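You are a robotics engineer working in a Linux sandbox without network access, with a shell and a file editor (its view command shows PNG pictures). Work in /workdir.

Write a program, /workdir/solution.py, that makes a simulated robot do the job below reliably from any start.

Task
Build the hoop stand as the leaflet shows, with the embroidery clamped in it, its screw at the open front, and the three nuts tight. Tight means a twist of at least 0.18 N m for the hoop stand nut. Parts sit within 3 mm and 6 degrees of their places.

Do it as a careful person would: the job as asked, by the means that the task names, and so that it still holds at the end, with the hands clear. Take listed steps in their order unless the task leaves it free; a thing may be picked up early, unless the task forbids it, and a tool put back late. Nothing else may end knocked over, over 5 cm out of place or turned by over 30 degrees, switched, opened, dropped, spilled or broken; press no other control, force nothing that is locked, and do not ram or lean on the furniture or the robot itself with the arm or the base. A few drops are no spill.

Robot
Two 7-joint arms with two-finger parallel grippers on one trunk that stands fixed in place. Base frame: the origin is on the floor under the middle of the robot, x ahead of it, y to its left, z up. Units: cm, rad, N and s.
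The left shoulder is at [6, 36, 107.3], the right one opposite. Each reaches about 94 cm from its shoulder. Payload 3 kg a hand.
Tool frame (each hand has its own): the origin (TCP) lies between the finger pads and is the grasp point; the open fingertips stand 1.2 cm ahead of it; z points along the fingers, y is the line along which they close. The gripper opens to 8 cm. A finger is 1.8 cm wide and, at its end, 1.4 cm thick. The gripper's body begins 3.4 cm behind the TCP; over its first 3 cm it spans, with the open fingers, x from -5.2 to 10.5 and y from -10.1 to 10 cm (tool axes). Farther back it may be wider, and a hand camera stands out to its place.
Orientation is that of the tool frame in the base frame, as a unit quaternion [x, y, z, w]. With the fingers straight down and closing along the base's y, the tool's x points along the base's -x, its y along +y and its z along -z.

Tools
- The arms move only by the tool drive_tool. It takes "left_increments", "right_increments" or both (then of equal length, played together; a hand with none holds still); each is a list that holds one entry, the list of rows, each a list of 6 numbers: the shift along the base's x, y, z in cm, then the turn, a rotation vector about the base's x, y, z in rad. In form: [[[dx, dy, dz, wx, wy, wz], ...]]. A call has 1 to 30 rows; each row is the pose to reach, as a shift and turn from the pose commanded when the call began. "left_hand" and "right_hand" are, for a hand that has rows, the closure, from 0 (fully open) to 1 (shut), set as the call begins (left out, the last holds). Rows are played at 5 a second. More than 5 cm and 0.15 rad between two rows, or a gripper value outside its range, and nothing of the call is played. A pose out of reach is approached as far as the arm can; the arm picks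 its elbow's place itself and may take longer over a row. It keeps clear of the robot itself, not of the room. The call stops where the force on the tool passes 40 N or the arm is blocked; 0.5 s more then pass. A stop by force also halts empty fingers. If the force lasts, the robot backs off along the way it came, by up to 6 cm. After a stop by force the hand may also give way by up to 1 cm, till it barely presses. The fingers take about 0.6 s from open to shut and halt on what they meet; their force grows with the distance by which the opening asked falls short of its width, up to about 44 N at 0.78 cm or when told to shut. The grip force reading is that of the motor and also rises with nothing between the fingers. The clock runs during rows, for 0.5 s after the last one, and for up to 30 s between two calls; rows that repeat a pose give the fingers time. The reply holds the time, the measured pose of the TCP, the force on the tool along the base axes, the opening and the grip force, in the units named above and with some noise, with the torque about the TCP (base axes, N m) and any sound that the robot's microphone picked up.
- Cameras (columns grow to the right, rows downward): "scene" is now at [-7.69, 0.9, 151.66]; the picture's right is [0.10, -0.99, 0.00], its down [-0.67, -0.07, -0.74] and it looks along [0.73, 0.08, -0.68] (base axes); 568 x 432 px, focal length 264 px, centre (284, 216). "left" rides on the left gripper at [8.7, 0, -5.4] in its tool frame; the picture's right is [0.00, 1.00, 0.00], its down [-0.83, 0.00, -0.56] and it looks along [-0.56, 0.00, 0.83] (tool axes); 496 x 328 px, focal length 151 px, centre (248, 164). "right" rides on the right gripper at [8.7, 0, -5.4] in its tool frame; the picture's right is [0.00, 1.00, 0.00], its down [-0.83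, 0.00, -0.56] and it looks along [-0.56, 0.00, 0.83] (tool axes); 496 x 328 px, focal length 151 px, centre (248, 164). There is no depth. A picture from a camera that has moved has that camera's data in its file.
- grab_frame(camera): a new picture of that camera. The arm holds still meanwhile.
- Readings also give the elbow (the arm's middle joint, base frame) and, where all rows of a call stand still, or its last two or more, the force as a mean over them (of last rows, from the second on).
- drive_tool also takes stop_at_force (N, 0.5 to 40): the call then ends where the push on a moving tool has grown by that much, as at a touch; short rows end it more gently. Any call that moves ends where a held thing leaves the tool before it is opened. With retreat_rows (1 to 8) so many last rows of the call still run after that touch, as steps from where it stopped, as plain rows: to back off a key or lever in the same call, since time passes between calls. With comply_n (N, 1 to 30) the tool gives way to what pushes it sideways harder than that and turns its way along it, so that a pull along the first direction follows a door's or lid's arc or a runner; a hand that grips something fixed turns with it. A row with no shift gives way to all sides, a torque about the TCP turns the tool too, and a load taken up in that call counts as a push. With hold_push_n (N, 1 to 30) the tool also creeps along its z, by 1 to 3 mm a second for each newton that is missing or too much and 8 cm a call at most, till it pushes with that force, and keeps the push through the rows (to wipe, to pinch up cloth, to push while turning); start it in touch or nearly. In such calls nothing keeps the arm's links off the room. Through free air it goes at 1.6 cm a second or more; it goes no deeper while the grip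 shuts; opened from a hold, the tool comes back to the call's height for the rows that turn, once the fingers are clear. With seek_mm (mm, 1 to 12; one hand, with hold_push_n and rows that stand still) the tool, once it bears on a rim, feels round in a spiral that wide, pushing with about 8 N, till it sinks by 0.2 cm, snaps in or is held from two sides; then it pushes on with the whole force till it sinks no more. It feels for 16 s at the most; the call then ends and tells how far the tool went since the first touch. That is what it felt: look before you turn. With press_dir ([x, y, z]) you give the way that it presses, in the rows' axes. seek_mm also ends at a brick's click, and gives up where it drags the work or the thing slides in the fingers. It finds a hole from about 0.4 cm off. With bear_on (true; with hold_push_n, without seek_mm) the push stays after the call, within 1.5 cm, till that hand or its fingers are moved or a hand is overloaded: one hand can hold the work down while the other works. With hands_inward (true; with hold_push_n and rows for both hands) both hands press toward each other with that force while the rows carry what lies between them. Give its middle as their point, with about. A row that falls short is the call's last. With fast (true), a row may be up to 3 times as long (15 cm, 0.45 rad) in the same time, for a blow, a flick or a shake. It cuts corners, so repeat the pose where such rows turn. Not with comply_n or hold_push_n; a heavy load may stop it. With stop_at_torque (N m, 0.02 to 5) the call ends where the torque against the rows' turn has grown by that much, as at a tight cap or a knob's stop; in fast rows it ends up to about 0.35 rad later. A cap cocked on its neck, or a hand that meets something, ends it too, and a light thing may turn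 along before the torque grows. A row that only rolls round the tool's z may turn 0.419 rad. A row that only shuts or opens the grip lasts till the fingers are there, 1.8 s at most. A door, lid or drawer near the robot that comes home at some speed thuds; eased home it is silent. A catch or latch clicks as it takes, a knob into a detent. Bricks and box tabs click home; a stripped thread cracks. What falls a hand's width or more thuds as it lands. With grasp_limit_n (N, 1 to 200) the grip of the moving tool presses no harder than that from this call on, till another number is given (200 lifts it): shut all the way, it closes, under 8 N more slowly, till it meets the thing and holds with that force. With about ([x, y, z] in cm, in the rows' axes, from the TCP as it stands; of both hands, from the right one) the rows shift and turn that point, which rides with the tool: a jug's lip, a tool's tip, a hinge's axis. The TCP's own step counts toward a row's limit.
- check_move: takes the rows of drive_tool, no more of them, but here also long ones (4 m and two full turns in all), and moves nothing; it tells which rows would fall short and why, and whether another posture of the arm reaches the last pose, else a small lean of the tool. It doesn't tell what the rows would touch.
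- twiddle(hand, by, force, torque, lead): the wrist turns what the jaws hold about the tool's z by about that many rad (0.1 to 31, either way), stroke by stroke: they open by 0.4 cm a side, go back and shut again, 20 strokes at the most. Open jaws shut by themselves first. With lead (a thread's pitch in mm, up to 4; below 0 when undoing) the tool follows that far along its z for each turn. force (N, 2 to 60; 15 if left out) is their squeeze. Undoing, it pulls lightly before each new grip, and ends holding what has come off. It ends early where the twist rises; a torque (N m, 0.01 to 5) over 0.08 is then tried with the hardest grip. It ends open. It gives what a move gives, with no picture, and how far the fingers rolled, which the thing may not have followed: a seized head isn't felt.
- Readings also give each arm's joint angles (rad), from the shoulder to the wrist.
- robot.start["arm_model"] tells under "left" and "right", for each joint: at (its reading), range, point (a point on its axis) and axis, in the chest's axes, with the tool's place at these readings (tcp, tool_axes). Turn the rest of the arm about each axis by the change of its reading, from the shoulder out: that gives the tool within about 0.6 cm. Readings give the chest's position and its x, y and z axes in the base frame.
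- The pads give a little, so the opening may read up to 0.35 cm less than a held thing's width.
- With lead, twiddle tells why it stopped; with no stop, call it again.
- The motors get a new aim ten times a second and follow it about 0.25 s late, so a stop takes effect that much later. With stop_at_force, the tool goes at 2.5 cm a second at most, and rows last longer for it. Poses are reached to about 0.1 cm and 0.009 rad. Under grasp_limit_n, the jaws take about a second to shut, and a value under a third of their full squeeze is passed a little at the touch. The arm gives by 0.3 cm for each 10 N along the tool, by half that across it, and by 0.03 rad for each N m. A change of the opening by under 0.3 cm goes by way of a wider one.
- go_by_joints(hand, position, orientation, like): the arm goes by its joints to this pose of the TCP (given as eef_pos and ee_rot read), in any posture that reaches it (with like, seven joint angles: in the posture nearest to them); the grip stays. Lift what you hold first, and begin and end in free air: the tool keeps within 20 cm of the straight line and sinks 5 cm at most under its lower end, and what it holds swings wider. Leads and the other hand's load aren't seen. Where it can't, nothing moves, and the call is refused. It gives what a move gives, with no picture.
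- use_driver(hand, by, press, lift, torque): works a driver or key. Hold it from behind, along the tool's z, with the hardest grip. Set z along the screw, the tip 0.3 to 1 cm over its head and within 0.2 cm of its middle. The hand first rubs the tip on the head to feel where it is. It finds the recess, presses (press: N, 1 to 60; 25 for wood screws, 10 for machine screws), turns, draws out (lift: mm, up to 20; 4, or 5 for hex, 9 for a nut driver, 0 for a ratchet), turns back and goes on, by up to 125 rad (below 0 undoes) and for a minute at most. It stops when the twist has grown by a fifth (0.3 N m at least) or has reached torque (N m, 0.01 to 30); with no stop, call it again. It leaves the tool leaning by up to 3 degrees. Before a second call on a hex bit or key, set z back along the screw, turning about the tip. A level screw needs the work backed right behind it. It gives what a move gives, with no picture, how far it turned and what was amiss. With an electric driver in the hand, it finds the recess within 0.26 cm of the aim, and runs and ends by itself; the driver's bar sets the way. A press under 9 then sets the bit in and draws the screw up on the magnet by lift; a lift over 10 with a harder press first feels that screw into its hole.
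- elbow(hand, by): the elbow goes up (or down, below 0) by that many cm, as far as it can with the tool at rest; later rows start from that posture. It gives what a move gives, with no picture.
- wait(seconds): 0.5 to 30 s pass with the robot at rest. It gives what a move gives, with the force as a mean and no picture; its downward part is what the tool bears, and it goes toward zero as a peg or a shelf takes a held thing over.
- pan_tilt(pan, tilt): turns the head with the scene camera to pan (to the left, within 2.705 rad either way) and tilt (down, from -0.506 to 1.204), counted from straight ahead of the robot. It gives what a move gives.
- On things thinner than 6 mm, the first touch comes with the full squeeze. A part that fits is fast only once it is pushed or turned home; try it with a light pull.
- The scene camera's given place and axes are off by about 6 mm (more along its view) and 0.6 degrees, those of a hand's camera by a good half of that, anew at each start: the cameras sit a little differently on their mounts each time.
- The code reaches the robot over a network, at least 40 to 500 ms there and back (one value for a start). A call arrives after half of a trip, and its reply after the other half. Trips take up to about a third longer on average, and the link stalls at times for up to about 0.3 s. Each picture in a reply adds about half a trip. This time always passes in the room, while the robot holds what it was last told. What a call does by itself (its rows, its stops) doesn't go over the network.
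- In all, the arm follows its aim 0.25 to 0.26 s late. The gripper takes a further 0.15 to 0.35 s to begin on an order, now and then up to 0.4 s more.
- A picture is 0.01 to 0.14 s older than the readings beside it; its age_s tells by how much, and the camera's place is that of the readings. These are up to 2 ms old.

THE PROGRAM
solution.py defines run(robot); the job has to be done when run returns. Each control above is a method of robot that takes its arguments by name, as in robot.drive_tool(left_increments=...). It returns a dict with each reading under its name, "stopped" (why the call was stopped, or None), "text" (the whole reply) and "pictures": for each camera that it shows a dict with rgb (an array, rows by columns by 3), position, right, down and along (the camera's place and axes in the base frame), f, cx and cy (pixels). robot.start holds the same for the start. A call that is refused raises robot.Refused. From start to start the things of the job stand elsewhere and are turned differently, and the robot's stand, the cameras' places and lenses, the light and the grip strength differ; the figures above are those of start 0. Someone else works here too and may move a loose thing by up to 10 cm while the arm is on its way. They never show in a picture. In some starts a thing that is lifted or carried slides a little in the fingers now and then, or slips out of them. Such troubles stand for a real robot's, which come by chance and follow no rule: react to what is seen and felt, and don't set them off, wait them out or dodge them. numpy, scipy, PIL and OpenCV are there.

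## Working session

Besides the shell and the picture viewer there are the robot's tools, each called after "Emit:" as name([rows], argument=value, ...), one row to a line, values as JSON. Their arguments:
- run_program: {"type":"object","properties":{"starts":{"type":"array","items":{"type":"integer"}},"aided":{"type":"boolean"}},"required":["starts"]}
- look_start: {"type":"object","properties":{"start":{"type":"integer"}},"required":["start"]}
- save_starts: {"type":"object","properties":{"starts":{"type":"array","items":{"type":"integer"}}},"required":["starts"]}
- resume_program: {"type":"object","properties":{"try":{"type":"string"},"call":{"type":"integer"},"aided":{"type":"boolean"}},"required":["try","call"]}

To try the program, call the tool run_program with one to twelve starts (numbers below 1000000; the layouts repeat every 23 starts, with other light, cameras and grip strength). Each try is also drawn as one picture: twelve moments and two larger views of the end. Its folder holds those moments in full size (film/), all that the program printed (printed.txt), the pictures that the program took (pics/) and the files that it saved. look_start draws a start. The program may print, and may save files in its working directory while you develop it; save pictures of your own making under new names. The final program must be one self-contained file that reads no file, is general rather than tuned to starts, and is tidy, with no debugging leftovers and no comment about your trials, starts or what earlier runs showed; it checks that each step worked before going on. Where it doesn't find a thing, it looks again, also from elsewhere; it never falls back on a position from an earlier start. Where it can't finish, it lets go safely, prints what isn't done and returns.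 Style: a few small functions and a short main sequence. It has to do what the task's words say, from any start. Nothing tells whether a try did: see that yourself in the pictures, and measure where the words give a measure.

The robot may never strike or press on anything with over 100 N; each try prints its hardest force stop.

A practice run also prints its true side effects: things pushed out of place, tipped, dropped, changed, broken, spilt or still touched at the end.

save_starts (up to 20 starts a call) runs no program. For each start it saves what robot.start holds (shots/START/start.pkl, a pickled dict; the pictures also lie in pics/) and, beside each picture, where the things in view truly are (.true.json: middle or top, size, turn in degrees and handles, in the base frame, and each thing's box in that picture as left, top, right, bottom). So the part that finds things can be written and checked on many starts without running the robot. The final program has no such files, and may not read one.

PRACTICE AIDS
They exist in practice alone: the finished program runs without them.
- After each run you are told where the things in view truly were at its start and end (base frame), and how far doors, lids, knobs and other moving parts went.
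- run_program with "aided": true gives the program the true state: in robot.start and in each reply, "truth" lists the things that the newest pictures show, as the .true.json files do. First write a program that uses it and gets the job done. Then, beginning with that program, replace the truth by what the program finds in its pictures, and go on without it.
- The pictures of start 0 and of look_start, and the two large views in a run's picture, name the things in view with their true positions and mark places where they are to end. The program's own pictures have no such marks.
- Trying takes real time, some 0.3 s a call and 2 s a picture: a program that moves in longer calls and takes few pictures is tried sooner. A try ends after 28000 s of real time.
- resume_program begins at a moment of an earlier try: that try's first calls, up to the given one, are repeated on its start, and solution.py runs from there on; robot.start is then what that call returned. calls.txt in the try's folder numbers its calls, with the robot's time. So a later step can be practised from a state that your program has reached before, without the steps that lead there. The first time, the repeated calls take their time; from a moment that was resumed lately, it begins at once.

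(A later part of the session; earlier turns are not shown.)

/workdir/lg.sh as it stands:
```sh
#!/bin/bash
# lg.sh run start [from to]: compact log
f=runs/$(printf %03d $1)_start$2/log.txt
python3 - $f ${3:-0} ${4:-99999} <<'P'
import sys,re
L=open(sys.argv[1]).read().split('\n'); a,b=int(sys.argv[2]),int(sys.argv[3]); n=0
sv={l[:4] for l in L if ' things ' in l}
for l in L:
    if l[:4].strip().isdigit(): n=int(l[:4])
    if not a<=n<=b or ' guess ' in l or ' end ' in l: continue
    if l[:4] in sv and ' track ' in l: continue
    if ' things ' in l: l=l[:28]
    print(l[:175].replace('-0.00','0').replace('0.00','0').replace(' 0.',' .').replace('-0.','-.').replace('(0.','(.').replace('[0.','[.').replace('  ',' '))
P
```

```bash
cd /workdir && for s in 30 23 24 35; do echo == $s; grep " stroke " runs/029_start$s/log.txt | sed -n '12,44p' | awk '{printf "%s %s z%s tw%s ", $1,$5,$8,$10; print substr($0,index($0,"(["))}' | sed 's/TRUE-rel//; s/  */ /g' | cut -c1-110 | awk 'NR%2==1'; done
```

```text
== 30
508 2.62 z89.80] tw-0.01 ([69.2, -16.6, 89.0], -29.0) (0.14 0.03 -0.07 y-0 t-0) 
518 2.61 z89.77] tw-0.02 ([69.2, -16.6, 88.9], 32.0) (0.04 0.03 -0.07 y-0 t-0) 
532 0.97 z89.72] tw-0.04 ([69.2, -16.7, 88.9], -24.0) (0.04 0.03 -0.07 y-0 t-0) STOP 
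542 1.07 z89.70] tw-0.04 ([69.1, -16.8, 88.9], -31.0) (-0.15 0.14 -0.07 y1 t-0) STOP 
552 1.23 z89.71] tw-0.09 ([69.1, -16.8, 88.9], -40.0) (-0.26 0.11 0.03 y3 t-0) STOP 
562 1.40 z89.70] tw-0.05 ([69.1, -16.7, 88.9], -49.0) (-0.06 0.00 -0.07 y2 t-0) STOP 
572 1.49 z89.69] tw-0.08 ([69.1, -16.7, 88.9], -49.0) (-0.16 0.00 0.03 y2 t-0) STOP 
582 1.65 z89.70] tw-0.03 ([69.1, -16.7, 88.9], -47.0) (-0.26 0.11 0.03 y3 t-0) STOP 
592 1.88 z89.70] tw-0.04 ([69.1, -16.7, 88.9], -47.0) (-0.16 0.00 0.03 y2 t-0) STOP 
606 0.08 z89.76] tw-0.02 ([69.1, -16.8, 88.9], -46.0) (-0.25 0.05 0.03 y2 t1) STOP 
616 0.32 z89.74] tw-0.04 ([69.1, -16.7, 88.9], -48.0) (-0.15 0.04 0.03 y1 t-0) STOP 
626 0.42 z89.75] tw-0.02 ([69.1, -16.7, 88.9], -48.0) (-0.15 0.04 0.03 y1 t-0) STOP 
636 0.60 z89.77] tw-0.07 ([69.1, -16.8, 88.9], -47.0) (-0.25 0.05 0.03 y2 t1) STOP 
646 0.84 z89.77] tw-0.07 ([69.1, -16.7, 88.9], -48.0) (-0.06 -0.07 -0.07 y-0 t-0) STOP 
656 0.95 z89.77] tw-0.08 ([69.1, -16.7, 88.9], -48.0) (-0.25 0.05 0.03 y2 t1) STOP 
666 1.14 z89.77] tw-0.05 ([69.1, -16.7, 88.9], -47.0) (-0.25 0.15 0.03 y2 t1) STOP 
680 0.13 z89.75] tw-0.1 ([69.1, -16.7, 88.9], -47.0) (-0.15 0.05 0.03 y2 t-0) STOP 
== 23
562 2.62 z89.82] tw0.01 ([70.5, 10.3, 89.1], -80.0) (0.07 -0.00 -0.07 y-0 t-0) 
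572 2.62 z89.72] tw0.01 ([70.4, 10.2, 88.9], -17.0) (0.07 -0.00 -0.07 y-0 t-0) 
586 1.27 z89.71] tw-0.05 ([70.5, 10.3, 88.9], -89.0) (0.07 0.10 -0.07 y-0 t-0) STOP 
596 1.41 z89.71] tw-0.06 ([70.5, 10.3, 88.9], -96.0) (0.27 0.11 -0.07 y1 t-0) STOP 
606 1.58 z89.71] tw-0.05 ([70.4, 10.3, 88.9], -105.0) (0.27 0.22 0.03 y2 t1) STOP 
616 1.76 z89.73] tw0.02 ([70.5, 10.4, 88.9], -114.0) (-0.03 0.10 -0.07 y-0 t-0) STOP 
626 1.84 z89.74] tw-0.03 ([70.4, 10.4, 88.9], -113.0) (0.27 0.22 0.03 y2 t1) STOP 
636 2.01 z89.75] tw-0.05 ([70.4, 10.3, 88.9], -112.0) (0.27 0.22 0.03 y2 t1) STOP 
646 2.25 z89.74] tw-0.07 ([70.5, 10.4, 88.9], -112.0) (0.07 0.21 0.03 y1 t-0) STOP 
660 0.22 z89.76] tw0.02 ([70.5, 10.3, 88.9], -115.0) (-0.13 -0.00 -0.07 y-0 t-0) STOP 
670 0.33 z89.77] tw-0.05 ([70.5, 10.3, 88.9], -113.0) (0.17 0.21 0.03 y1 t-0) STOP 
680 0.54 z89.77] tw-0.09 ([70.4, 10.3, 88.9], -110.0) (0.27 0.22 0.03 y2 t1) STOP 
690 0.75 z89.77] tw-0.03 ([70.5, 10.3, 88.9], -115.0) (-0.13 -0.00 -0.07 y-0 t-0) STOP 
700 0.89 z89.77] tw-0.08 ([70.5, 10.3, 88.9], -112.0) (0.17 0.22 0.03 y2 t1) STOP 
710 1.22 z89.77] tw-0.03 ([70.5, 10.3, 88.9], -113.0) (-0.03 -0.00 -0.07 y-0 t-0) STOP 
720 1.36 z89.77] tw-0.04 ([70.4, 10.3, 88.9], -112.0) (0.17 0.22 0.03 y2 t1) STOP 
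734 0.23 z89.77] tw0.02 ([70.5, 10.3, 88.9], -114.0) (-0.13 -0.00 -0.07 y-0 t-0) STOP 
== 24
534 2.62 z89.78] tw-0.03 ([71.1, -12.2, 89.0], -118.0) (-0.03 0.01 -0.07 y-0 t-0) 
544 2.62 z89.73] tw0.02 ([71.1, -12.2, 88.9], -58.0) (-0.03 0.01 -0.07 y-0 t-0) 
558 1.10 z89.72] tw0.0 ([71.1, -12.2, 88.9], -121.0) (-0.03 0.01 -0.07 y-0 t-0) STOP 
568 1.22 z89.75] tw-0.02 ([71.0, -12.2, 88.9], -129.0) (-0.43 0.13 0.03 y2 t-0) STOP 
578 1.41 z89.74] tw-0.03 ([71.0, -12.2, 88.9], -141.0) (-0.43 0.23 0.03 y2 t1) STOP 
588 1.61 z89.72] tw-0.04 ([71.0, -12.2, 88.9], -150.0) (-0.33 0.02 0.03 y1 t-0) STOP 
598 1.78 z89.71] tw-0.02 ([71.0, -12.2, 88.9], -150.0) (-0.33 0.02 0.03 y1 t-0) STOP 
608 1.95 z89.72] tw-0.13 ([71.0, -12.2, 88.9], -146.0) (-0.43 0.13 0.03 y2 t1) STOP 
618 2.16 z89.71] tw0.0 ([71.0, -12.2, 88.9], -151.0) (-0.13 -0.09 -0.07 y-0 t-0) STOP 
632 0.10 z89.70] tw-0.01 ([71.0, -12.2, 88.9], -148.0) (-0.33 0.03 0.03 y2 t1) STOP 
642 0.29 z89.70] tw-0.05 ([71.0, -12.2, 88.9], -147.0) (-0.43 0.03 0.03 y2 t1) STOP 
652 0.52 z89.71] tw-0.02 ([70.9, -12.1, 88.9], -148.0) (-0.33 0.02 0.03 y1 t1) STOP 
662 0.66 z89.71] tw-0.04 ([70.9, -12.1, 88.9], -149.0) (-0.33 0.03 0.03 y2 t1) STOP 
672 0.87 z89.71] tw-0.11 ([71.0, -12.1, 88.9], -145.0) (-0.43 0.03 0.03 y2 t1) STOP 
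682 1.09 z89.69] tw-0.03 ([70.9, -12.1, 88.9], -150.0) (-0.23 0.01 0.03 y-0 t-0) STOP 
692 1.27 z89.68] tw-0.08 ([70.9, -12.1, 88.9], -148.0) (-0.33 0.02 0.03 y1 t1) STOP 
706 0.10 z89.66] tw-0.07 ([71.0, -12.2, 88.9], -149.0) (-0.33 0.03 0.03 y2 t1) STOP 
== 35
510 2.62 z89.82] tw0.0 ([72.9, 16.6, 89.1], -27.0) (-0.13 0.15 -0.07 y1 t-0) 
520 2.62 z89.77] tw0.02 ([72.8, 16.6, 88.9], 32.0) (-0.23 0.05 -0.07 y1 t-0) 
534 1.27 z89.66] tw-0.03 ([72.8, 16.5, 88.9], -41.0) (-0.23 0.33 -0.07 y3 t-0) STOP 
544 1.45 z89.67] tw-0.05 ([72.7, 16.6, 88.9], -53.0) (-0.24 0.52 0.03 y4 t1) STOP 
554 1.61 z89.66] tw-0.1 ([72.8, 16.6, 88.9], -61.0) (-0.23 0.43 0.03 y3 t-0) STOP 
564 1.75 z89.67] tw-0.08 ([72.8, 16.6, 88.9], -68.0) (-0.23 0.33 0.03 y3 t-0) STOP 
574 1.89 z89.68] tw-0.05 ([72.7, 16.6, 88.9], -67.0) (-0.23 0.33 0.03 y3 t1) STOP 
584 2.08 z89.70] tw-0.04 ([72.8, 16.6, 89.0], -65.0) (-0.24 0.52 0.03 y4 t-0) STOP 
594 2.30 z89.65] tw-0.06 ([72.8, 16.6, 88.9], -69.0) (-0.23 0.05 -0.07 y1 t-0) STOP 
608 0.13 z89.72] tw-0.06 ([72.8, 16.6, 89.0], -67.0) (-0.23 0.23 0.03 y3 t-0) STOP 
618 0.26 z89.67] tw-0.01 ([72.9, 16.7, 88.9], -68.0) (-0.33 0.24 0.03 y2 t-0) STOP 
628 0.42 z89.68] tw-0.05 ([72.9, 16.7, 88.9], -67.0) (-0.23 0.43 0.03 y3 t1) STOP 
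638 0.67 z89.70] tw-0.06 ([72.9, 16.7, 88.9], -67.0) (-0.23 0.43 0.03 y3 t1) STOP 
648 0.87 z89.68] tw-0.03 ([72.8, 16.7, 88.9], -67.0) (-0.33 0.43 0.03 y3 t1) STOP 
658 1.10 z89.76] tw-0.06 ([72.9, 16.7, 89.0], -66.0) (-0.23 0.43 0.03 y3 t-0) STOP 
668 1.29 z89.70] tw0.02 ([72.9, 16.8, 88.9], -70.0) (-0.33 -0.03 -0.07 y-1 t-0) STOP 
682 0.17 z89.75] tw-0.06 ([72.9, 16.7, 88.9], -68.0) (-0.33 0.15 0.03 y1 t-0) STOP 
```

```bash
cd /workdir && ls; ls runs | tr '\n' ' '; sed -n '518,540p' runs/029_start30/calls.txt | cut -c1-200
```

```text
build.sh
cal0.py
dev_log.py
dev_rec.py
dv.py
ed.py
ex11.py
ins.py
lg.sh
lib0.py
meas.py
mkres.py
mos.py
old
pics
rec.py
runs
shots
show.py
sl.py
solution.py
src
start0
t1.py
t10.py
t11.py
t12.py
t2.py
t3.py
t4.py
t5.py
t6.py
t7.py
t8.py
t9.py
tab.py
top.py
x1.py
002_start1 004_start1 005_start2 006_start2 007_start5 008_start5 009_start5 010_start5 011_start5 012_start5 013_start5 014_start5 015_start5 016_start5 017_start100 018_start100 019_start104 019_start106 019_start107 019_start108 019_start109 019_start111 019_start113 019_start114 019_start92 019_start96 019_start98 019_start99 020_start5 021_start23 021_start24 021_start25 021_start27 021_start30 021_start31 021_start35 021_start36 021_start37 021_start38 021_start39 021_start44 022_start23 022_start24 022_start25 022_start30 022_start31 022_start35 022_start37 022_start44 023_start37 024_start37 025_start23 026_start23 027_start23 028_start23 029_start23 029_start24 029_start25 029_start30 029_start31 029_start35 029_start37 029_start44 518 1243.5 s drive_tool
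519 1245.5 s drive_tool
520 1248.4 s drive_tool
521 1249.8 s drive_tool
522 1252.0 s drive_tool
523 1255.3 s drive_tool
524 1256.6 s wait
525 1257.9 s wait
526 1259.2 s wait
527 1260.5 s wait
528 1261.6 s drive_tool
529 1262.9 s wait
530 1264.2 s wait
531 1265.4 s wait
532 1266.7 s wait
533 1267.8 s drive_tool
534 1269.1 s wait
535 1270.3 s wait
536 1271.7 s wait
537 1272.9 s wait
538 1274.0 s drive_tool
539 1275.5 s wait
540 1276.7 s wait
```

```bash
cd /workdir && for r in 012 013 014 015 016; do echo == $r; wc -l runs/${r}_start5/printed.txt; done; tail -c 3500 runs/016_start5/printed.txt; ls old; ls -la --time-style=full-iso runs/029_start*/log.txt
```

```text
== 012
52 runs/012_start5/printed.txt
== 013
41 runs/013_start5/printed.txt
== 014
28 runs/014_start5/printed.txt
== 015
35 runs/015_start5/printed.txt
== 016
24 runs/016_start5/printed.txt
down 0.45 t 437.4 p [71.09 -3.04 90.46] f [-0.6  0.8  0.2] tq [-0.03  0.    0.03] w 2.44 37.8 
    ([71.1, -3.0, 89.7], -177.0, 0) ([71.0, -3.5, 82.3], -90.0, 0) None
up t 439.4 p [71.04 -3.06 91.17] f [-0.2 -0.1 -0.1] tq [-0.01 -0.02 -0.02] w 2.44 37.8 
    ([71.1, -3.0, 90.3], -177.0, 0) ([71.0, -3.5, 82.3], -90.0, 0)
down 0.35 t 451.8 p [71.07 -3.08 90.46] f [0.5 1.  0.4] tq [0.   0.01 0.03] w 2.44 37.5 
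    ([71.1, -3.1, 89.7], -177.0, 0) ([71.0, -3.5, 82.3], -90.0, 0) None
up t 453.8 p [71.05 -3.2  91.12] f [ 0.7  0.1 -0.6] tq [0.01 0.   0.03] w 2.44 37.9 
    ([71.1, -3.2, 90.3], -177.0, 0) ([71.0, -3.5, 82.3], -90.0, 0)
down 0.27 t 466.1 p [71.03 -3.26 90.46] f [-0.5  0.4  0.6] tq [ 0.    0.03 -0.03] w 2.44 37.6 
    ([71.1, -3.3, 89.7], -177.0, 0) ([71.0, -3.5, 82.3], -90.0, 0) None
up t 468.1 p [71.04 -3.28 91.11] f [-0.6  0.3 -0.7] tq [ 0.02 -0.01  0.03] w 2.44 37.9 
    ([71.1, -3.3, 90.3], -177.0, 0) ([71.0, -3.5, 82.3], -90.0, 0)
down 0.2 t 484.4 p [70.99 -3.37 90.33] f [-0.4  0.  -0.2] tq [-0.04  0.01  0.03] w 2.44 37.5 
    ([71.0, -3.4, 89.5], -177.0, 1) ([71.0, -3.4, 82.3], -90.0, 1) None
up t 486.3 p [70.97 -3.37 90.99] f [ 0.   0.5 -1.3] tq [ 0.    0.   -0.02] w 2.44 38.4 
    ([71.0, -3.3, 90.2], -177.0, 1) ([71.0, -3.4, 83.0], -90.0, 1)
down 0.13 t 502.7 p [71.   -3.48 90.32] f [-0.6 -0.7 -0.1] tq [-0.02 -0.02  0.  ] w 2.44 37.9 
    ([71.0, -3.4, 89.5], -177.0, 0) ([71.0, -3.5, 82.3], -90.0, 0) None
up t 504.7 p [71.02 -3.42 90.96] f [ 0.2 -0.2 -1.5] tq [-0.1   0.06  0.  ] w 2.44 37.6 
    ([71.1, -3.4, 90.1], -177.0, 0) ([71.1, -3.4, 83.0], -90.0, 0)
down 0.06 t 521.1 p [71.14 -3.46 90.32] f [-1.7 -0.5  0.5] tq [-0.02  0.01  0.01] w 2.44 38.0 
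    ([71.2, -3.4, 89.5], -177.0, 1) ([71.1, -3.5, 82.3], -90.0, 1) None
up t 523.0 p [71.1  -3.47 90.97] f [ 0.7  0.3 -0.8] tq [ 0.02  0.05 -0.01] w 2.44 38.7 
    ([71.1, -3.4, 90.2], -177.0, 1) ([71.1, -3.5, 83.0], -90.0, 1)
ex1.py
ex10.py
ex2.py
ex3.py
ex4.py
ex5.py
ex6.py
ex7.py
ex8.py
ex9.py
m2.py
-rw-r--r-- 1 agent agent 266347 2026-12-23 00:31:37.145484277 +0000 runs/029_start23/log.txt
-rw-r--r-- 1 agent agent 492931 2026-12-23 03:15:38.573843974 +0000 runs/029_start24/log.txt
-rw-r--r-- 1 agent agent  54375 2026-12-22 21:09:27.789040959 +0000 runs/029_start25/log.txt
-rw-r--r-- 1 agent agent 485729 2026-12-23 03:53:21.981926699 +0000 runs/029_start30/log.txt
-rw-r--r-- 1 agent agent  47137 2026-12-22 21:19:51.181063744 +0000 runs/029_start31/log.txt
-rw-r--r-- 1 agent agent 334297 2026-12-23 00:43:41.521510753 +0000 runs/029_start35/log.txt
-rw-r--r-- 1 agent agent  40928 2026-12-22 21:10:52.693044062 +0000 runs/029_start37/log.txt
-rw-r--r-- 1 agent agent  36278 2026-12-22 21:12:04.221046677 +0000 runs/029_start44/log.txt
```

```bash
cd /workdir && for r in 013 014 015; do echo == $r; grep -v "^ " runs/${r}_start5/printed.txt | cut -c1-150 | tail -22; done; cat old/ex9.py | tail -40
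```

```text
== 013
([71.0, -3.5, 87.8], -92.0, 0)
tw t 416.7 p [70.94 -3.58 90.19] f [0.3 0.4 1. ] tq [0.01 0.   0.05] w 0.0 29.4 ['fingers rolled: 0.0', 'strokes: 0', 'stopped: the jaws are shut, and
the jaws are shut, and hold nothing
tw t 418.9 p [70.94 -3.57 90.19] f [-0.2  0.2 -0.3] tq [ 0.02 -0.01 -0.02] w 0.0 29.3 ['fingers rolled: 0.0', 'strokes: 0', 'stopped: the jaws are shu
the jaws are shut, and hold nothing
tw t 421.2 p [70.94 -3.57 90.19] f [0.4 0.1 0.9] tq [-0.01  0.    0.03] w 0.0 29.6 ['fingers rolled: 0.0', 'strokes: 0', 'stopped: the jaws are shut, 
the jaws are shut, and hold nothing
tw t 423.7 p [70.94 -3.57 90.19] f [ 0.1 -0.5  0.7] tq [-0.01 -0.01 -0.01] w 0.0 29.6 ['fingers rolled: 0.0', 'strokes: 0', 'stopped: the jaws are shu
the jaws are shut, and hold nothing
tw t 426.1 p [70.94 -3.57 90.19] f [0.4 0.  0. ] tq [-0.03 -0.03  0.  ] w 0.0 29.4 ['fingers rolled: 0.0', 'strokes: 0', 'stopped: the jaws are shut, 
the jaws are shut, and hold nothing
tw t 428.3 p [70.94 -3.57 90.19] f [ 0.  -0.2  0.2] tq [-0.01  0.01 -0.01] w 0.0 29.4 ['fingers rolled: 0.0', 'strokes: 0', 'stopped: the jaws are shu
the jaws are shut, and hold nothing
tw t 430.6 p [70.94 -3.57 90.19] f [ 0.4 -0.3  0.3] tq [ 0.01 -0.02 -0.04] w 0.0 29.5 ['fingers rolled: 0.0', 'strokes: 0', 'stopped: the jaws are shu
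the jaws are shut, and hold nothing
tw t 432.9 p [70.94 -3.57 90.19] f [-0.1 -0.9 -0.2] tq [ 0.03  0.05 -0.03] w 0.0 29.4 ['fingers rolled: 0.0', 'strokes: 0', 'stopped: the jaws are shu
the jaws are shut, and hold nothing
tw t 435.1 p [70.94 -3.57 90.19] f [-0.5 -1.1  0.3] tq [ 0.    0.   -0.03] w 0.0 29.4 ['fingers rolled: 0.0', 'strokes: 0', 'stopped: the jaws are shu
the jaws are shut, and hold nothing
tw t 437.4 p [70.94 -3.57 90.19] f [ 0.8 -0.3  0.5] tq [ 0.   -0.01  0.02] w 0.0 29.1 ['fingers rolled: 0.0', 'strokes: 0', 'stopped: the jaws are shu
the jaws are shut, and hold nothing
([71.0, -3.5, 87.8], -92.0, 0)
== 014
([66.6, -26.7, 75.7], -93.0, 0) [ 66.56 -26.78  79.51]
grip t 409.5 p [ 66.65 -26.73  76.5 ] f [ 0.7 -0.2  0.1] tq [-0.01  0.03 -0.04] w 2.49 37.7 
([66.5, -26.7, 93.1], -93.0, 0) [ 66.51 -26.78  93.88]
([71.1, -3.5, 90.7], -166.0, 1) [71.06 -3.49 91.49]
down [71.05 -3.5  90.32] ([71.1, -3.5, 89.5], -166.0, 1)
push t 428.4 p [71.09 -3.48 90.32] f [-0.9 -1.2  2.2] tq [-0.04  0.02 -0.02] w 2.49 38.1 
([71.1, -3.5, 89.5], -166.0, 1)
tw t 458.2 p [71.06 -3.46 90.19] f [ 0.4  0.  -0.3] tq [0.02 0.01 0.02] w 4.06 0.1 ['fingers rolled: 6.283', 'strokes: 4']
tw t 488.5 p [71.03 -3.56 90.14] f [-1.   0.3  0.3] tq [ 0.04 -0.01  0.01] w 3.96 0.0 ['fingers rolled: 6.283', 'strokes: 4']
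tw t 518.7 p [71.02 -3.57 90.15] f [ 0.2  0.2 -0.4] tq [0.   0.04 0.  ] w 4.06 0.1 ['fingers rolled: 6.283', 'strokes: 4']
tw t 549.1 p [70.85 -3.56 90.08] f [ 0.7 -0.2  0.8] tq [0.02 0.   0.01] w 3.93 0.1 ['fingers rolled: 6.283', 'strokes: 4']
tw t 579.8 p [70.79 -3.55 90.06] f [-0.2  0.   0.1] tq [0.02 0.02 0.  ] w 4.02 0.2 ['fingers rolled: 6.283', 'strokes: 4']
tw t 610.6 p [70.94 -3.6  90.04] f [ 0.5 -0.6  0.3] tq [-0.01  0.02 -0.01] w 3.91 0.0 ['fingers rolled: 6.283', 'strokes: 4']
tw t 644.4 p [70.91 -3.54 90.13] f [ 0.1 -0.2 -0.3] tq [ 0.02 -0.02 -0.01] w 3.91 0.1 ['fingers rolled: 6.283', 'strokes: 4']
tw t 678.9 p [70.99 -3.56 90.21] f [-0.4  0.7 -0.6] tq [ 0.02  0.02 -0.02] w 3.91 0.0 ['fingers rolled: 6.283', 'strokes: 4']
tw t 712.3 p [70.94 -3.61 90.21] f [ 0.5 -0.4  0.3] tq [ 0.01  0.02 -0.02] w 3.91 0.0 ['fingers rolled: 6.283', 'strokes: 4']
tw t 745.5 p [70.86 -3.7  90.19] f [0.2 0.3 0.4] tq [ 0.01 -0.03  0.02] w 4.03 0.1 ['fingers rolled: 6.283', 'strokes: 4']
([70.9, -3.5, 88.9], 172.0, 0)
== 015
[ 0.349  0.737  0.136  1.431 -0.059  0.977  0.175] [ 3.1   -0.006 -2.832]
grip t 617.4 p [71.01 -3.49 89.74] f [ 0.4  0.2 -0.3] tq [-0.02 -0.03  0.03] w 2.47 38.2 
t t 619.0 p [71.02 -3.5  89.74] f [-0.1  0.3 -0.5] tq [ 0.03 -0.01  0.01] w 2.47 38.0 
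t t 620.6 p [71.02 -3.5  89.74] f [ 0.9 -0.6 -0.5] tq [ 0.   -0.01  0.01] w 2.44 38.2 
t t 622.2 p [71.03 -3.51 89.74] f [ 0.9  0.6 -0.1] tq [-0.04 -0.02  0.  ] w 2.44 37.6 
t t 623.8 p [71.03 -3.5  89.73] f [ 0.9 -0.3 -0.3] tq [ 0.   -0.01  0.07] w 2.44 37.9 
t t 625.4 p [71.01 -3.52 89.73] f [0.3 0.4 0.2] tq [-0.02  0.04  0.13] w 2.44 38.3 
t t 626.9 p [71.02 -3.51 89.73] f [ 0.3 -0.7 -0.5] tq [-0.02  0.    0.11] w 2.44 38.3 
t t 628.5 p [71.03 -3.5  89.73] f [ 1.4 -3.4 -0.3] tq [-0.07 -0.03  0.1 ] w 2.44 38.2 
t t 630.1 p [71.01 -3.48 89.73] f [ 0.3 -0.3  0.3] tq [-0.01  0.04  0.21] w 2.44 37.7 
t t 631.6 p [71.01 -3.5  89.73] f [ 0.7 -0.6 -0.6] tq [-0.03  0.02  0.25] w 2.44 37.9 
t t 633.3 p [71.02 -3.54 89.73] f [-0.1 -0.4 -0.4] tq [ 0.01 -0.03  0.33] w 2.44 38.5 
t t 634.8 p [70.94 -3.42 89.71] f [-2.2  1.   0.7] tq [0.03 0.04 0.34] w 2.44 37.6 
t t 636.5 p [71.01 -3.55 89.71] f [-0.2  1.5  1.1] tq [ 0.03 -0.01  0.31] w 2.49 38.1 
t t 638.1 p [71.01 -3.5  89.71] f [0.1 0.5 0.3] tq [0.07 0.04 0.28] w 2.48 38.3 
t t 639.8 p [71.01 -3.47 89.69] f [ 0.7  0.7 -0.5] tq [0.02 0.03 0.16] w 2.52 37.8 
t t 641.5 p [71.01 -3.46 89.69] f [-0.2  0.4 -0.3] tq [-0.04  0.02  0.06] w 2.47 38.1 
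t t 643.1 p [71.   -3.49 89.69] f [ 0.5 -0.4 -0.3] tq [0.01 0.03 0.25] w 2.46 37.8 
([70.8, -3.3, 88.9], 157.0, 0)
def get(A,p,T,open_,name):
    p=np.array(p,float); z=T.apply([0,0,1])
    to(A,p+z*(p[2]-94)/-z[2],T,grip=1-open_/8); to(A,p-3*z); print(near(shot(A.robot,A.name,'pre '+name),name,A.p),A.p); fine(A,p,T); A.go(grip=1); A.say('grip'); A.go(p+[0,0,1.5],step=.5); to(A,p+z*(p[2]-94)/-z[2]); print(near(shot(A.robot,A.name,'held '+name),name,A.p),A.p)
def run(robot):
    L, R = Arm(robot,'left'), Arm(robot,'right'); sync(L); sync(R)
    h=np.array([71.03,-3.52,0])
    to(R,[74,-28,94])
    T=O(1.57)
    get(R,[66.6,-26.7,76.5],T,4,'nut')
    T=O(.3)
    to(R,h+[0,0,94],T); fine(R,h+[0,0,91.5],T); print(near(shot(robot,'right','over'),'stand nut',R.p),R.p)
    R.go(h+[0,0,89.2],step=.1,stop_at_force=3); print('down',R.p,near(R.r,'stand nut',R.p))
    R.go(hold=5,hold_push_n=5); R.say('push'); print(near(R.r,'stand nut',R.p))
    for i in range(10):
        r=R.take(robot.twiddle(hand='right',by=6.28,force=15,torque=.25,lead=.8)); R.say('tw'); print('  ',near(R.r,'stand nut',R.p),near(R.r,'leg',R.p),truth(R.r,'base'))
        if r['stopped']: print(r['stopped']); break
    R.cp=R.p;R.cR=R.R; R.go(R.cp+[0,0,4]); sync(R); print(near(shot(robot,'right','after'),'stand nut',R.p))
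```

```bash
cd /workdir && ./lg.sh 29 44 | awk '/step nut/{f=1} f' | grep -vE "track base|held|plan " | head -48 | cut -c1-130
```

```text
 342  783s p102 step nut [6.73 0 13.80] -----------
 344  788s p103 track nut [66.44 -2.09 75.00] moved .05 sup .89 err(-.06 .01 -.02 y0 t0)
Looking again: the hand met something over the nut
 368  841s p111 elbow right [ 25. -22. 130.] [ 26. -24. 131.]
 379  862s p117 things 17 b
 379  862s p117 step nut [6.73 0 13.80] -----------
 383  876s p118 track nut [66.43 -2.09 75.00] moved .08 sup .88 err(-.07 .01 -.02 y0 t0)
 394  896s p121 over nut [.03 .03 2.76] f [.6 .1 . ] w 2.5 TRUE-rel(-.03 .10 2.82 y-0 t-0) 
 397  899s p121 feel [[.4, .8, .4], [-.04, .0, .0]]
 399  905s p121 down nut [.03 -.03 -.01] f [. .1 .8] w 2.5 TRUE-rel(-.03 0 .02 y-0 t-0) 
 403  910s p121 feel [[2.0, 2.3, .7], [-.01, -.02, -.01]]
 407  917s p122 track nut [84.91 6.37 88.80] moved .07 sup .87 err(-.09 -.03 -.02 y0 t0)
 407  917s p122 placed nut seen [.04 -.05 0] TRUE-rel(.07 .10 .02 y-0 t-0)
 407  917s p122 step nut [-6.47 -7.62 13.80] -----------
 410  927s p123 track nut [65.52 -6.39 75.00] moved .06 sup .85 err(.02 .11 -.02 y0 t0)
 421  946s p126 over nut [.02 .02 2.80] f [ .6 -1.1 -.5] w 2.45 TRUE-rel(.07 -.08 2.82 y-0 t-0) 
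 424  949s p126 feel [[-.1, .5, -.0], [.03, -.01, -.03]]
 426  955s p126 down nut [.05 .02 .01] f [-1.3 -.3 .3] w 2.45 TRUE-rel(.07 -.08 .02 y-0 t-0) 
 430  960s p126 feel [[.4, 1.6, .7], [.0, -.03, .01]]
 434  966s p127 track nut [71.77 -1.26 88.80] moved .12 sup .82 err(-.03 .14 -.02 y0 t0)
 434  966s p127 placed nut seen [.06 0 0] TRUE-rel(.07 -.08 .02 y-0 t-0)
 434  966s p127 step nut [-6.47 7.62 13.80] -----------
 437  977s p127 elbow left [ 33. 38. 126.] [ 32. 37. 127.]
 438  977s p128 track nut [71.30 26.41 75.00] moved .05 sup .91 err(0 .11 -.02 y0 t0)
 449  996s p131 over nut [.04 .02 2.73] f [ .1 -.6 .6] w 2.53 TRUE-rel(.07 -.02 2.72 y-0 t-0) 
 452  999s p131 feel [[.7, .2, 1.2], [.05, .0, -.03]]
 454 1005s p131 down nut [.01 -.06 0] f [ .7 -.5 -.1] w 2.53 TRUE-rel(-.03 -.12 .02 y-0 t-0) 
 458 1010s p131 feel [[.8, .9, .8], [.05, .0, -.03]]
 461 1015s p131 over nut [0 -.04 2.72] f [-1.2 -.7 -.8] w 2.53 TRUE-rel(-.03 -.12 2.72 y-0 t1) 
 464 1018s p131 feel [[.3, .6, -.1], [.0, .02, .05]]
 466 1024s p131 down nut [.11 -.09 .82] f [.3 .5 1.5] w 2.52 TRUE-rel(.26 -.21 1.02 y-0 t36) 
 470 1028s p131 feel [[-.4, .7, .6], [-.01, .0, .04]]
 473 1033s p131 over nut [.09 .14 2.74] f [ .1 -.8 -.7] w 2.52 TRUE-rel(.17 -.02 3.62 y-0 t35) 
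 476 1037s p131 feel [[.4, .7, -.0], [.01, -.04, -.01]]
 478 1042s p131 down nut [.05 -.07 .15] f [1.1 .1 1.8] w 2.52 TRUE-rel(.19 -.13 1.02 y-0 t35) 
 482 1048s p131 feel [[.8, -.0, .5], [.0, -.02, -.01]]
 485 1054s p131 over nut [-.13 0 .68] f [-.1 -.2 -.3] w 2.52 TRUE-rel(-.03 -.12 1.52 y-0 t35) 
 488 1057s p131 feel [[.2, .3, -.2], [.0, .02, .0]]
 489 1059s p131 down nut [.05 -.02 .09] f [.3 .4 1.7] w 2.52 TRUE-rel(.23 -.09 1.02 y-0 t35) 
 493 1064s p131 feel [[1.2, 1.4, -.7], [.0, .03, .0]]
 497 1070s p132 track nut [71.94 13.75 88.80] moved .52 sup .57 err(.14 -.05 -.92 y0 t-25)
 497 1070s p132 placed nut seen [.26 -.14 0] TRUE-rel(.07 -.12 .92 y-0 t25)
 497 1070s p132 step hoop [0 0 0] -----------
 500 1073s p134 track hoop [76.09 6.12 85.97] moved .19 sup .39 err(-.61 .18 -.43 y6 t-5)
 500 1073s p134 placed hoop seen [0 0 0] TRUE-rel(.57 -.36 .43 y-6 t5)
Looking again: the hoop is not in its place
 510 1097s p138 elbow left [ 30. 36. 130.] [ 29. 35. 131.]
 527 1133s p145 elbow right [ 32. -28. 126.] [ 31. -28. 127.]
```

```bash
cd /workdir && ./lg.sh 29 44 | grep -E "placed|Looking" | cut -c1-130;  ./lg.sh 29 31 | grep -E "placed|Looking" | cut -c1-130
```

```text
 70  174s p24 placed pin seen [.04 -.02 0] TRUE-rel(0 .10 0 y-0 t-0)
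 89  213s p29 placed pin seen [0 -.04 0] TRUE-rel(.10 0 0 y-0 t-0)
 123  295s p37 placed purple reel seen [.06 0 0] TRUE-rel(0 .10 0 y-0 t-0)
 144  342s p42 placed blue reel seen [-.01 .07 0] TRUE-rel(.20 .20 0 y-0 t-0)
 177  429s p50 placed leg seen [-.03 .08 0] TRUE-rel(-.03 .10 -.03 y0 t-0)
 194  466s p55 placed leg seen [-.02 0 0] TRUE-rel(.07 .02 -.03 y-0 t-0)
Looking again: the nut is not where it was
 247  589s p75 placed leg seen [.08 .02 0] TRUE-rel(-.03 -.02 -.03 y1 t-0)
 267  630s p81 placed seat ring seen [-.09 -.03 -.05] TRUE-rel(.03 -.07 .03 y1 t-0)
 287  672s p87 placed hoop seen [.02 -.04 0] TRUE-rel(.07 -.12 -.07 y-2 t-0)
 306  713s p92 placed disc seen [-.01 0 0] TRUE-rel(.07 .10 .01 y-0 t-0)
 324  748s p97 placed disc seen [.04 -.02 0] TRUE-rel(.07 -.08 .01 y-0 t-0)
 342  783s p102 placed disc seen [-.01 -.02 0] TRUE-rel(-.03 -.12 .01 y-0 t-0)
Looking again: the hand met something over the nut
 407  917s p122 placed nut seen [.04 -.05 0] TRUE-rel(.07 .10 .02 y-0 t-0)
 434  966s p127 placed nut seen [.06 0 0] TRUE-rel(.07 -.08 .02 y-0 t-0)
 497 1070s p132 placed nut seen [.26 -.14 0] TRUE-rel(.07 -.12 .92 y-0 t25)
 500 1073s p134 placed hoop seen [0 0 0] TRUE-rel(.57 -.36 .43 y-6 t5)
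Looking again: the hoop is not in its place
Looking again: no hoop is in sight and within reach
Looking again: no hoop is in sight and within reach
Looking again: no hoop is in sight and within reach
Looking again: no hoop is in sight and within reach
 70  186s p24 placed pin seen [-.03 -.09 0] TRUE-rel(-.16 .02 0 y-0 t-0)
 90  236s p29 placed pin seen [-.01 -.03 0] TRUE-rel(.01 -.05 0 y-0 t-0)
 126  350s p37 placed purple reel seen [.02 -.07 0] TRUE-rel(-.16 .12 0 y-0 t-0)
 148  408s p42 placed blue reel seen [.39 .24 0] TRUE-rel(.11 .05 0 y-0 t-0)
 196  536s p53 placed leg seen [.05 -.05 0] TRUE-rel(0 -.01 -.03 y-1 t-0)
 230  639s p61 placed leg seen [0 .07 0] TRUE-rel(-.12 -.06 -.03 y-0 t-0)
 248  690s p66 placed leg seen [0 -.04 0] TRUE-rel(.01 -.07 -.03 y-0 t-0)
 268  744s p72 placed seat ring seen [-.08 .10 -.06] TRUE-rel(.02 0 .02 y-0 t-0)
 291  807s p79 placed hoop seen [-.12 .27 -.01] TRUE-rel(.06 .19 -.07 y2 t-0)
 312  877s p84 placed disc seen [.07 .11 0] TRUE-rel(0 .19 .01 y-0 t-0)
Looking again: the disc is not in its place
 367 1016s p103 placed disc seen [-.12 .04 0] TRUE-rel(-.12 .04 .01 y-0 t-0)
 385 1065s p108 placed disc seen [-.02 -.01 0] TRUE-rel(.11 -.07 .01 y-0 t-0)
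 413 1132s p113 placed nut seen [.12 -.14 0] TRUE-rel(0 -.01 .02 y-0 t-0)
 453 1241s p122 placed nut seen [-.03 0 0] TRUE-rel(-.12 .04 .02 y-0 t-0)
Looking again: the hand met something beside the base
Looking again: the hand met something beside the base
 578 1579s p163 placed nut seen [.14 -.01 0] TRUE-rel(.01 -.07 .02 y-0 t-0)
 581 1583s p165 placed hoop seen [0 0 0] TRUE-rel(.06 .09 .43 y2 t5)
Looking again: the hoop is not in its place
Looking again: no hoop is in sight and within reach
Looking again: no hoop is in sight and within reach
```

```bash
cd /workdir && ./lg.sh 29 31 292 330 | grep -vE "held|elbow" | cut -c1-130 | head -14; ./lg.sh 29 31 413 581 | grep -vE "held|elbow|feel|over " | cut -c1-130
```

```text
 294  835s p80 track disc [70.52 7.76 75.60] moved .05 sup .79 err(.02 .06 .04 y0 t0)
 303  853s p82 track base [82.09 -2.43 75.02] moved .04 sup .84 err(-.01 .07 .02 y0 t0)
 307  866s p83 over disc [-.05 -.13 4.26] f [ .7 -1. -.6] w 3.54 TRUE-rel(0 -.01 4.31 y-0 t2) 
 309  873s p83 down disc [.07 .11 .28] f [-.3 -.6 .5] w 3.54 TRUE-rel(.10 .19 .41 y-0 t2) 
 312  877s p84 track disc [88.78 -2.81 87.37] moved .11 sup .39 err(-.02 .09 .01 y0 t0)
 312  877s p84 placed disc seen [.07 .11 0] TRUE-rel(0 .19 .01 y-0 t-0)
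Looking again: the disc is not in its place
 413 1132s p113 track nut [88.80 -3.05 88.80] moved .16 sup .81 err(0 .05 -.02 y0 t0)
 413 1132s p113 placed nut seen [.12 -.14 0] TRUE-rel(0 -.01 .02 y-0 t-0)
 413 1132s p113 slide [133.4 133.4 133.4] [-1. . .]
 419 1169s p114 track base [82.07 -2.48 75.00] moved .06 sup .95 err(-.03 .02 0 y0 t0)
 421 1173s p115 track base [82.10 -2.45 75.00] moved .05 sup .95 err(0 .05 0 y0 t0)
 427 1191s p117 track base [81.84 -2.72 75.01] moved .78 sup .80 err(-.06 .08 .01 y1 t0)
 427 1191s p117 step nut [-6.47 7.62 13.80] -----------
 427 1191s p117 plan left [67.28 11.38 76.50 0 0 0] [75.98 5.38 90.31 -.34 0 0] 1.98
 430 1202s p118 track nut [67.29 11.35 75.00] moved .03 sup .87 err(-.01 -.05 -.02 y0 t0)
 438 1217s p120 track base [81.84 -2.71 75.00] moved .01 sup .78 err(-.06 .09 0 y0 t0)
 445 1230s p121 down nut [.02 0 -.03] f [ .4 -.4 -.7] w 2.46 TRUE-rel(-.12 .04 .02 y-0 t-0) 
 453 1241s p122 track nut [75.94 5.38 88.80] moved .03 sup .84 err(-.06 -.02 -.02 y0 t0)
 453 1241s p122 placed nut seen [-.03 0 0] TRUE-rel(-.12 .04 .02 y-0 t-0)
 453 1241s p122 slide [132.87 132.87 132.87] [-1. . .]
 458 1272s p123 track base [81.83 -2.72 75.01] moved .01 sup .96 err(-.07 .08 .01 y0 t0)
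 460 1277s p124 track base [81.86 -2.72 75.01] moved .03 sup .95 err(-.04 .08 .01 y0 t0)
Looking again: the hand met something beside the base
 495 1355s p138 things 17 b
 495 1355s p138 slide [132.89 132.89 132.89] [-1. . .]
 501 1389s p139 track base [81.82 -2.73 75.00] moved .04 sup .93 err(-.08 .07 0 y0 t0)
 503 1394s p140 track base [81.89 -2.71 75.00] moved .08 sup .95 err(-.01 .09 0 y0 t0)
Looking again: the hand met something beside the base
 537 1471s p154 things 17 b
 537 1471s p154 slide [132.89 132.89 132.89] [-1. . .]
 543 1506s p155 track base [81.80 -2.70 75.00] moved .04 sup .95 err(-.10 .10 0 y0 t0)
 545 1511s p156 track base [81.85 -2.72 75.00] moved .06 sup .95 err(-.05 .08 0 y0 t0)
 551 1529s p158 track base [81.58 -2.91 75.00] moved .75 sup .88 err(-.02 .09 0 y0 t0)
 551 1529s p158 step nut [-6.47 -7.62 13.80] -----------
 551 1529s p158 plan right [76.20 -21.66 76.50 .79 0 0] [74.51 -9.98 90.30 .44 0 0] 1.98
 554 1539s p159 track nut [76.20 -21.71 75.00] moved .05 sup .87 err(0 -.01 -.02 y0 t0)
 562 1554s p161 track base [81.61 -2.85 75.00] moved .07 sup .82 err(.01 .15 0 y0 t0)
 564 1557s p162 gone disc [1.00 .15 23.54]
 570 1568s p162 down nut [.12 .02 -.11] f [-.1 .1 .8] w 2.51 TRUE-rel(.11 .13 .02 y-0 t1) 
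 578 1579s p163 track nut [74.49 -9.94 88.80] moved .17 sup .88 err(-.01 .06 -.02 y0 t0)
 578 1579s p163 placed nut seen [.14 -.01 0] TRUE-rel(.01 -.07 .02 y-0 t-0)
 578 1579s p163 step hoop [0 0 0] -----------
 580 1583s p164 track base [81.60 -2.85 75.00] moved .01 sup .81 err(0 .05 0 y0 t0)
 581 1583s p165 track hoop [79.57 -2.54 85.97] moved .15 sup .43 err(-.03 .10 -.43 y-1 t-5)
 581 1583s p165 placed hoop seen [0 0 0] TRUE-rel(.06 .09 .43 y2 t5)
Looking again: the hoop is not in its place
```

```bash
cd /workdir && ./lg.sh 29 25 0 420 | grep -vE "elbow|feel|over |track base|cal" | cut -c1-125 | grep -vE "held (gripped|lifted)" | head -75
```

```text
 36  76s p15 things 17 bo
 36  76s p15 slide [127.74 127.74 127.74] [-6.5 .  . ]
Looking again: the hand met something beside the base
 80  201s p31 things 17 bo
 80  201s p31 step pin [6.70 9.00 .50] -----------
 80  201s p31 plan left [65.44 -16.76 80.17 -.79 -.45 0] [85.11 7.24 80.66 -.30 -.45 0] 1.86
 86  229s p32 track pin [65.63 -16.89 75.00] moved .23 sup .83 err(.13 -.19 0 y0 t0)
 95  245s p35 hold pin sup .80 -> .84 shift [.03 -.02 .08] rot [.10 -.04 -.05] old err(.02 .04 .02 y0 t0) new err(.02 .01 -.0
 98  255s p35 down pin [-.03 .03 .07] f [-.7 -.6 1. ] w .55 TRUE-rel(.09 -.06 0 y-0 t-0) 
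 101  259s p36 track pin [85.43 7.16 75.48] moved .31 sup .84 err(.23 -.14 -.02 y0 t0)
 101  259s p36 placed pin seen [-.03 .03 0] TRUE-rel(.09 .04 0 y-0 t-0)
 101  259s p36 step pin [6.70 -9.00 .50] -----------
 101  259s p36 plan right [65.46 -20.76 80.17 .26 -.45 0] [84.47 -10.74 80.65 .22 -.45 0] 1.86
 104  270s p37 track pin [65.69 -20.75 75.00] moved .23 sup .90 err(.19 -.05 0 y0 t0)
 113  285s p40 hold pin sup .79 -> .86 shift [.10 -.02 .21] rot [.10 -.01 -.05] old err(-.01 -.05 .01 y0 t0) new err(0 -.08 -
 116  295s p40 down pin [.01 .06 .07] f [.9 .4 1. ] w .53 TRUE-rel(.02 .03 0 y-0 t-0) 
 119  300s p41 track pin [84.64 -10.72 75.49] moved .18 sup .85 err(.14 -.02 -.01 y0 t0)
 119  300s p41 placed pin seen [.01 .06 0] TRUE-rel(.02 .03 0 y-0 t-0)
 119  300s p41 step purple reel [6.70 9.00 2.00] -----------
 119  300s p41 plan left [68.86 -21.16 77.70 -3.93 .60 0] [85.06 7.22 79.69 -2.91 .60 0] 1.65
 124  316s p42 track purple reel [68.95 -21.16 75.00] moved .10 sup .93 err(.05 -.06 0 y0 t0)
 137  347s p45 down purple reel [-.04 -.05 -.10] f [-.6 .4 .8] w 2.41 TRUE-rel(-.01 -.06 0 y-0 t1) 
 140  352s p46 track purple reel [85.14 7.22 76.99] moved .03 sup .84 err(.04 .02 -.01 y0 t0)
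 140  352s p46 placed purple reel seen [-.04 -.05 0] TRUE-rel(-.01 -.06 0 y-0 t-0)
 140  352s p46 step blue reel [6.70 -9.00 2.00] -----------
 140  352s p46 plan right [57.09 -27.19 76.61 .26 -.30 0] [84.46 -10.74 79.60 .22 -.30 0] 1.83
 144  364s p47 track blue reel [57.23 -27.15 74.00] moved .14 sup .73 err(.13 -.05 0 y0 t0)
 157  395s p50 down blue reel [.07 .03 .01] f [ .4 -.1 1.5] w 2.44 TRUE-rel(.02 .03 0 y-0 t-0) 
 160  400s p51 track blue reel [84.45 -10.86 76.99] moved .14 sup .77 err(.05 -.06 -.01 y0 t0)
 160  400s p51 placed blue reel seen [.07 .03 0] TRUE-rel(-.08 -.07 0 y-0 t-0)
 160  400s p51 plan left [65.51 19.24 76.77 -.79 .15 0] [65.51 19.24 91.77 -.26 .15 0] 1.94
 160  400s p51 plan left [65.52 6.06 76.86 -.52 -.30 0] [65.52 6.06 91.86 -.52 -.30 0] 1.89
 160  400s p51 plan left [65.51 12.64 76.65 -.52 0 0] [65.51 12.64 91.65 -.26 0 0] 1.99
 160  400s p51 plan right [65.46 -5.96 76.80 0 -.60 0] [65.46 -5.96 91.80 .52 -.60 0] 1.69
 160  400s p51 plan right [65.49 -.37 76.50 .52 0 0] [64.17 .17 76.50 .52 0 0] 2.00
 160  400s p51 plan left [65.49 -.37 76.50 -.52 0 0] [62.17 -2.83 76.50 -.52 0 0] 1.99
 160  400s p51 plan left [65.49 -.37 76.50 -.52 0 0] [71.17 15.17 76.50 -.26 0 0] 2.00
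 160  400s p51 plan right [65.49 -.37 76.50 .52 0 0] [71.17 -16.83 76.50 .52 0 0] 1.99
 160  400s p51 plan right [65.49 -.37 76.50 .52 0 0] [62.17 3.17 76.50 .52 0 0] 1.99
 160  400s p51 plan right [65.49 -.37 76.50 .52 0 0] [62.17 -8.83 76.50 1.31 0 0] 1.97
 160  400s p51 plan left [65.49 -.37 76.50 -.52 0 0] [75.17 14.17 76.50 -.52 0 0] 1.99
 160  400s p51 plan right [65.49 -.37 76.50 .52 0 0] [62.17 -25.83 76.50 .26 0 0] 1.99
 160  400s p51 plan right [62.17 -25.83 76.50 .26 0 0] [62.17 -25.83 91.50 .26 0 0] 2.00
 162  407s p52 track nut [65.46 -.43 75.00] moved .06 sup .86 err(-.04 -.13 -.02 y0 t0)
 169 STOP stopped in row 17 (right hand): the held thing left the tool; the commanded pose is now the measured one
Looking again: a part has slipped out of the fingers
 203  498s p67 things 17 bo
 203  498s p67 plan left [65.53 6.08 76.86 -.52 -.30 0] [65.53 6.08 91.86 -.52 -.30 0] 1.88
 203  498s p67 plan left [65.55 19.23 76.77 -.79 .15 0] [65.55 19.23 91.77 -.26 .15 0] 1.94
 203  498s p67 plan left [65.51 12.65 76.65 -.52 0 0] [65.51 12.65 91.65 -.26 0 0] 1.99
 203  498s p67 plan right [64.15 -12.58 76.50 1.31 0 0] [64.15 -12.58 91.50 .26 0 0] 1.97
 203  498s p67 plan right [65.46 -5.96 76.80 0 -.60 0] [65.46 -5.96 91.80 .52 -.60 0] 1.69
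 203  498s p67 plan right [62.02 -26.04 76.50 .26 0 0] [62.02 -26.04 91.50 .26 0 0] 1.99
 203  498s p67 step leg [6.73 0 .70] -----------
 203  498s p67 plan right [65.53 25.95 86.19 .78 -.60 0] [84.80 -1.73 86.88 .75 -.60 0] 1.78
 205  518s p68 track leg [65.55 25.97 74.99] moved .03 sup .87 err(.05 -.03 .02 y-0 t0)
 212 STOP stopped in row 17 (right hand): the held thing left the tool; the commanded pose is now the measured one
Looking again: a part has slipped out of the fingers
 245  608s p83 things 16 bo
 245  608s p83 plan left [65.53 19.25 76.65 -.79 0 0] [65.53 19.25 91.65 -.26 0 0] 1.98
 245  608s p83 plan left [65.50 6.07 76.86 -.52 -.30 0] [65.50 6.07 91.86 -.52 -.30 0] 1.89
 245  608s p83 plan left [65.52 12.65 76.65 -.52 0 0] [65.52 12.65 91.65 -.26 0 0] 1.99
 245  608s p83 plan right [62.02 -26.03 76.50 .26 0 0] [62.02 -26.03 91.50 .26 0 0] 1.99
 245  608s p83 plan right [64.14 -12.59 76.50 1.31 0 0] [64.14 -12.59 91.50 .26 0 0] 1.97
 245  608s p83 plan right [65.48 -5.96 76.80 0 -.60 0] [65.48 -5.96 91.80 .52 -.60 0] 1.68
 245  608s p83 step leg [6.73 0 .70] -----------
 245  608s p83 plan left [65.53 30.95 86.19 1.04 -.75 0] [84.81 -1.74 86.88 -.56 -.75 0] 1.67
 250  654s p84 track leg [65.54 30.94 75.00] moved .02 sup .91 err(.04 -.06 .02 y0 t0)
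 259  671s p87 hold leg sup .90 -> .92 shift [-.01 -.04 .01] rot [.12 -.62 -.09] old err(.01 .07 .05 y-1 t0) new err(.04 -.01
 262  682s p87 down leg [-.05 -.01 .02] f [ .8 .3 -.1] w .48 TRUE-rel(-.03 -.07 -.03 y0 t-0) 
 265  686s p88 track leg [84.84 -1.84 75.69] moved .09 sup .83 err(.04 -.04 .01 y-0 t0)
 265  686s p88 placed leg seen [-.05 -.01 0] TRUE-rel(-.03 -.07 -.03 y0 t-0)
 265  686s p88 plan left [65.53 19.25 76.65 -.79 0 0] [65.53 19.25 91.65 -.26 0 0] 1.98
 265  686s p88 plan left [65.50 6.07 76.86 -.52 -.30 0] [65.50 6.07 91.86 -.52 -.30 0] 1.91
 265  686s p88 plan left [65.52 12.65 76.65 -.52 0 0] [65.52 12.65 91.65 -.26 0 0] 1.99
```

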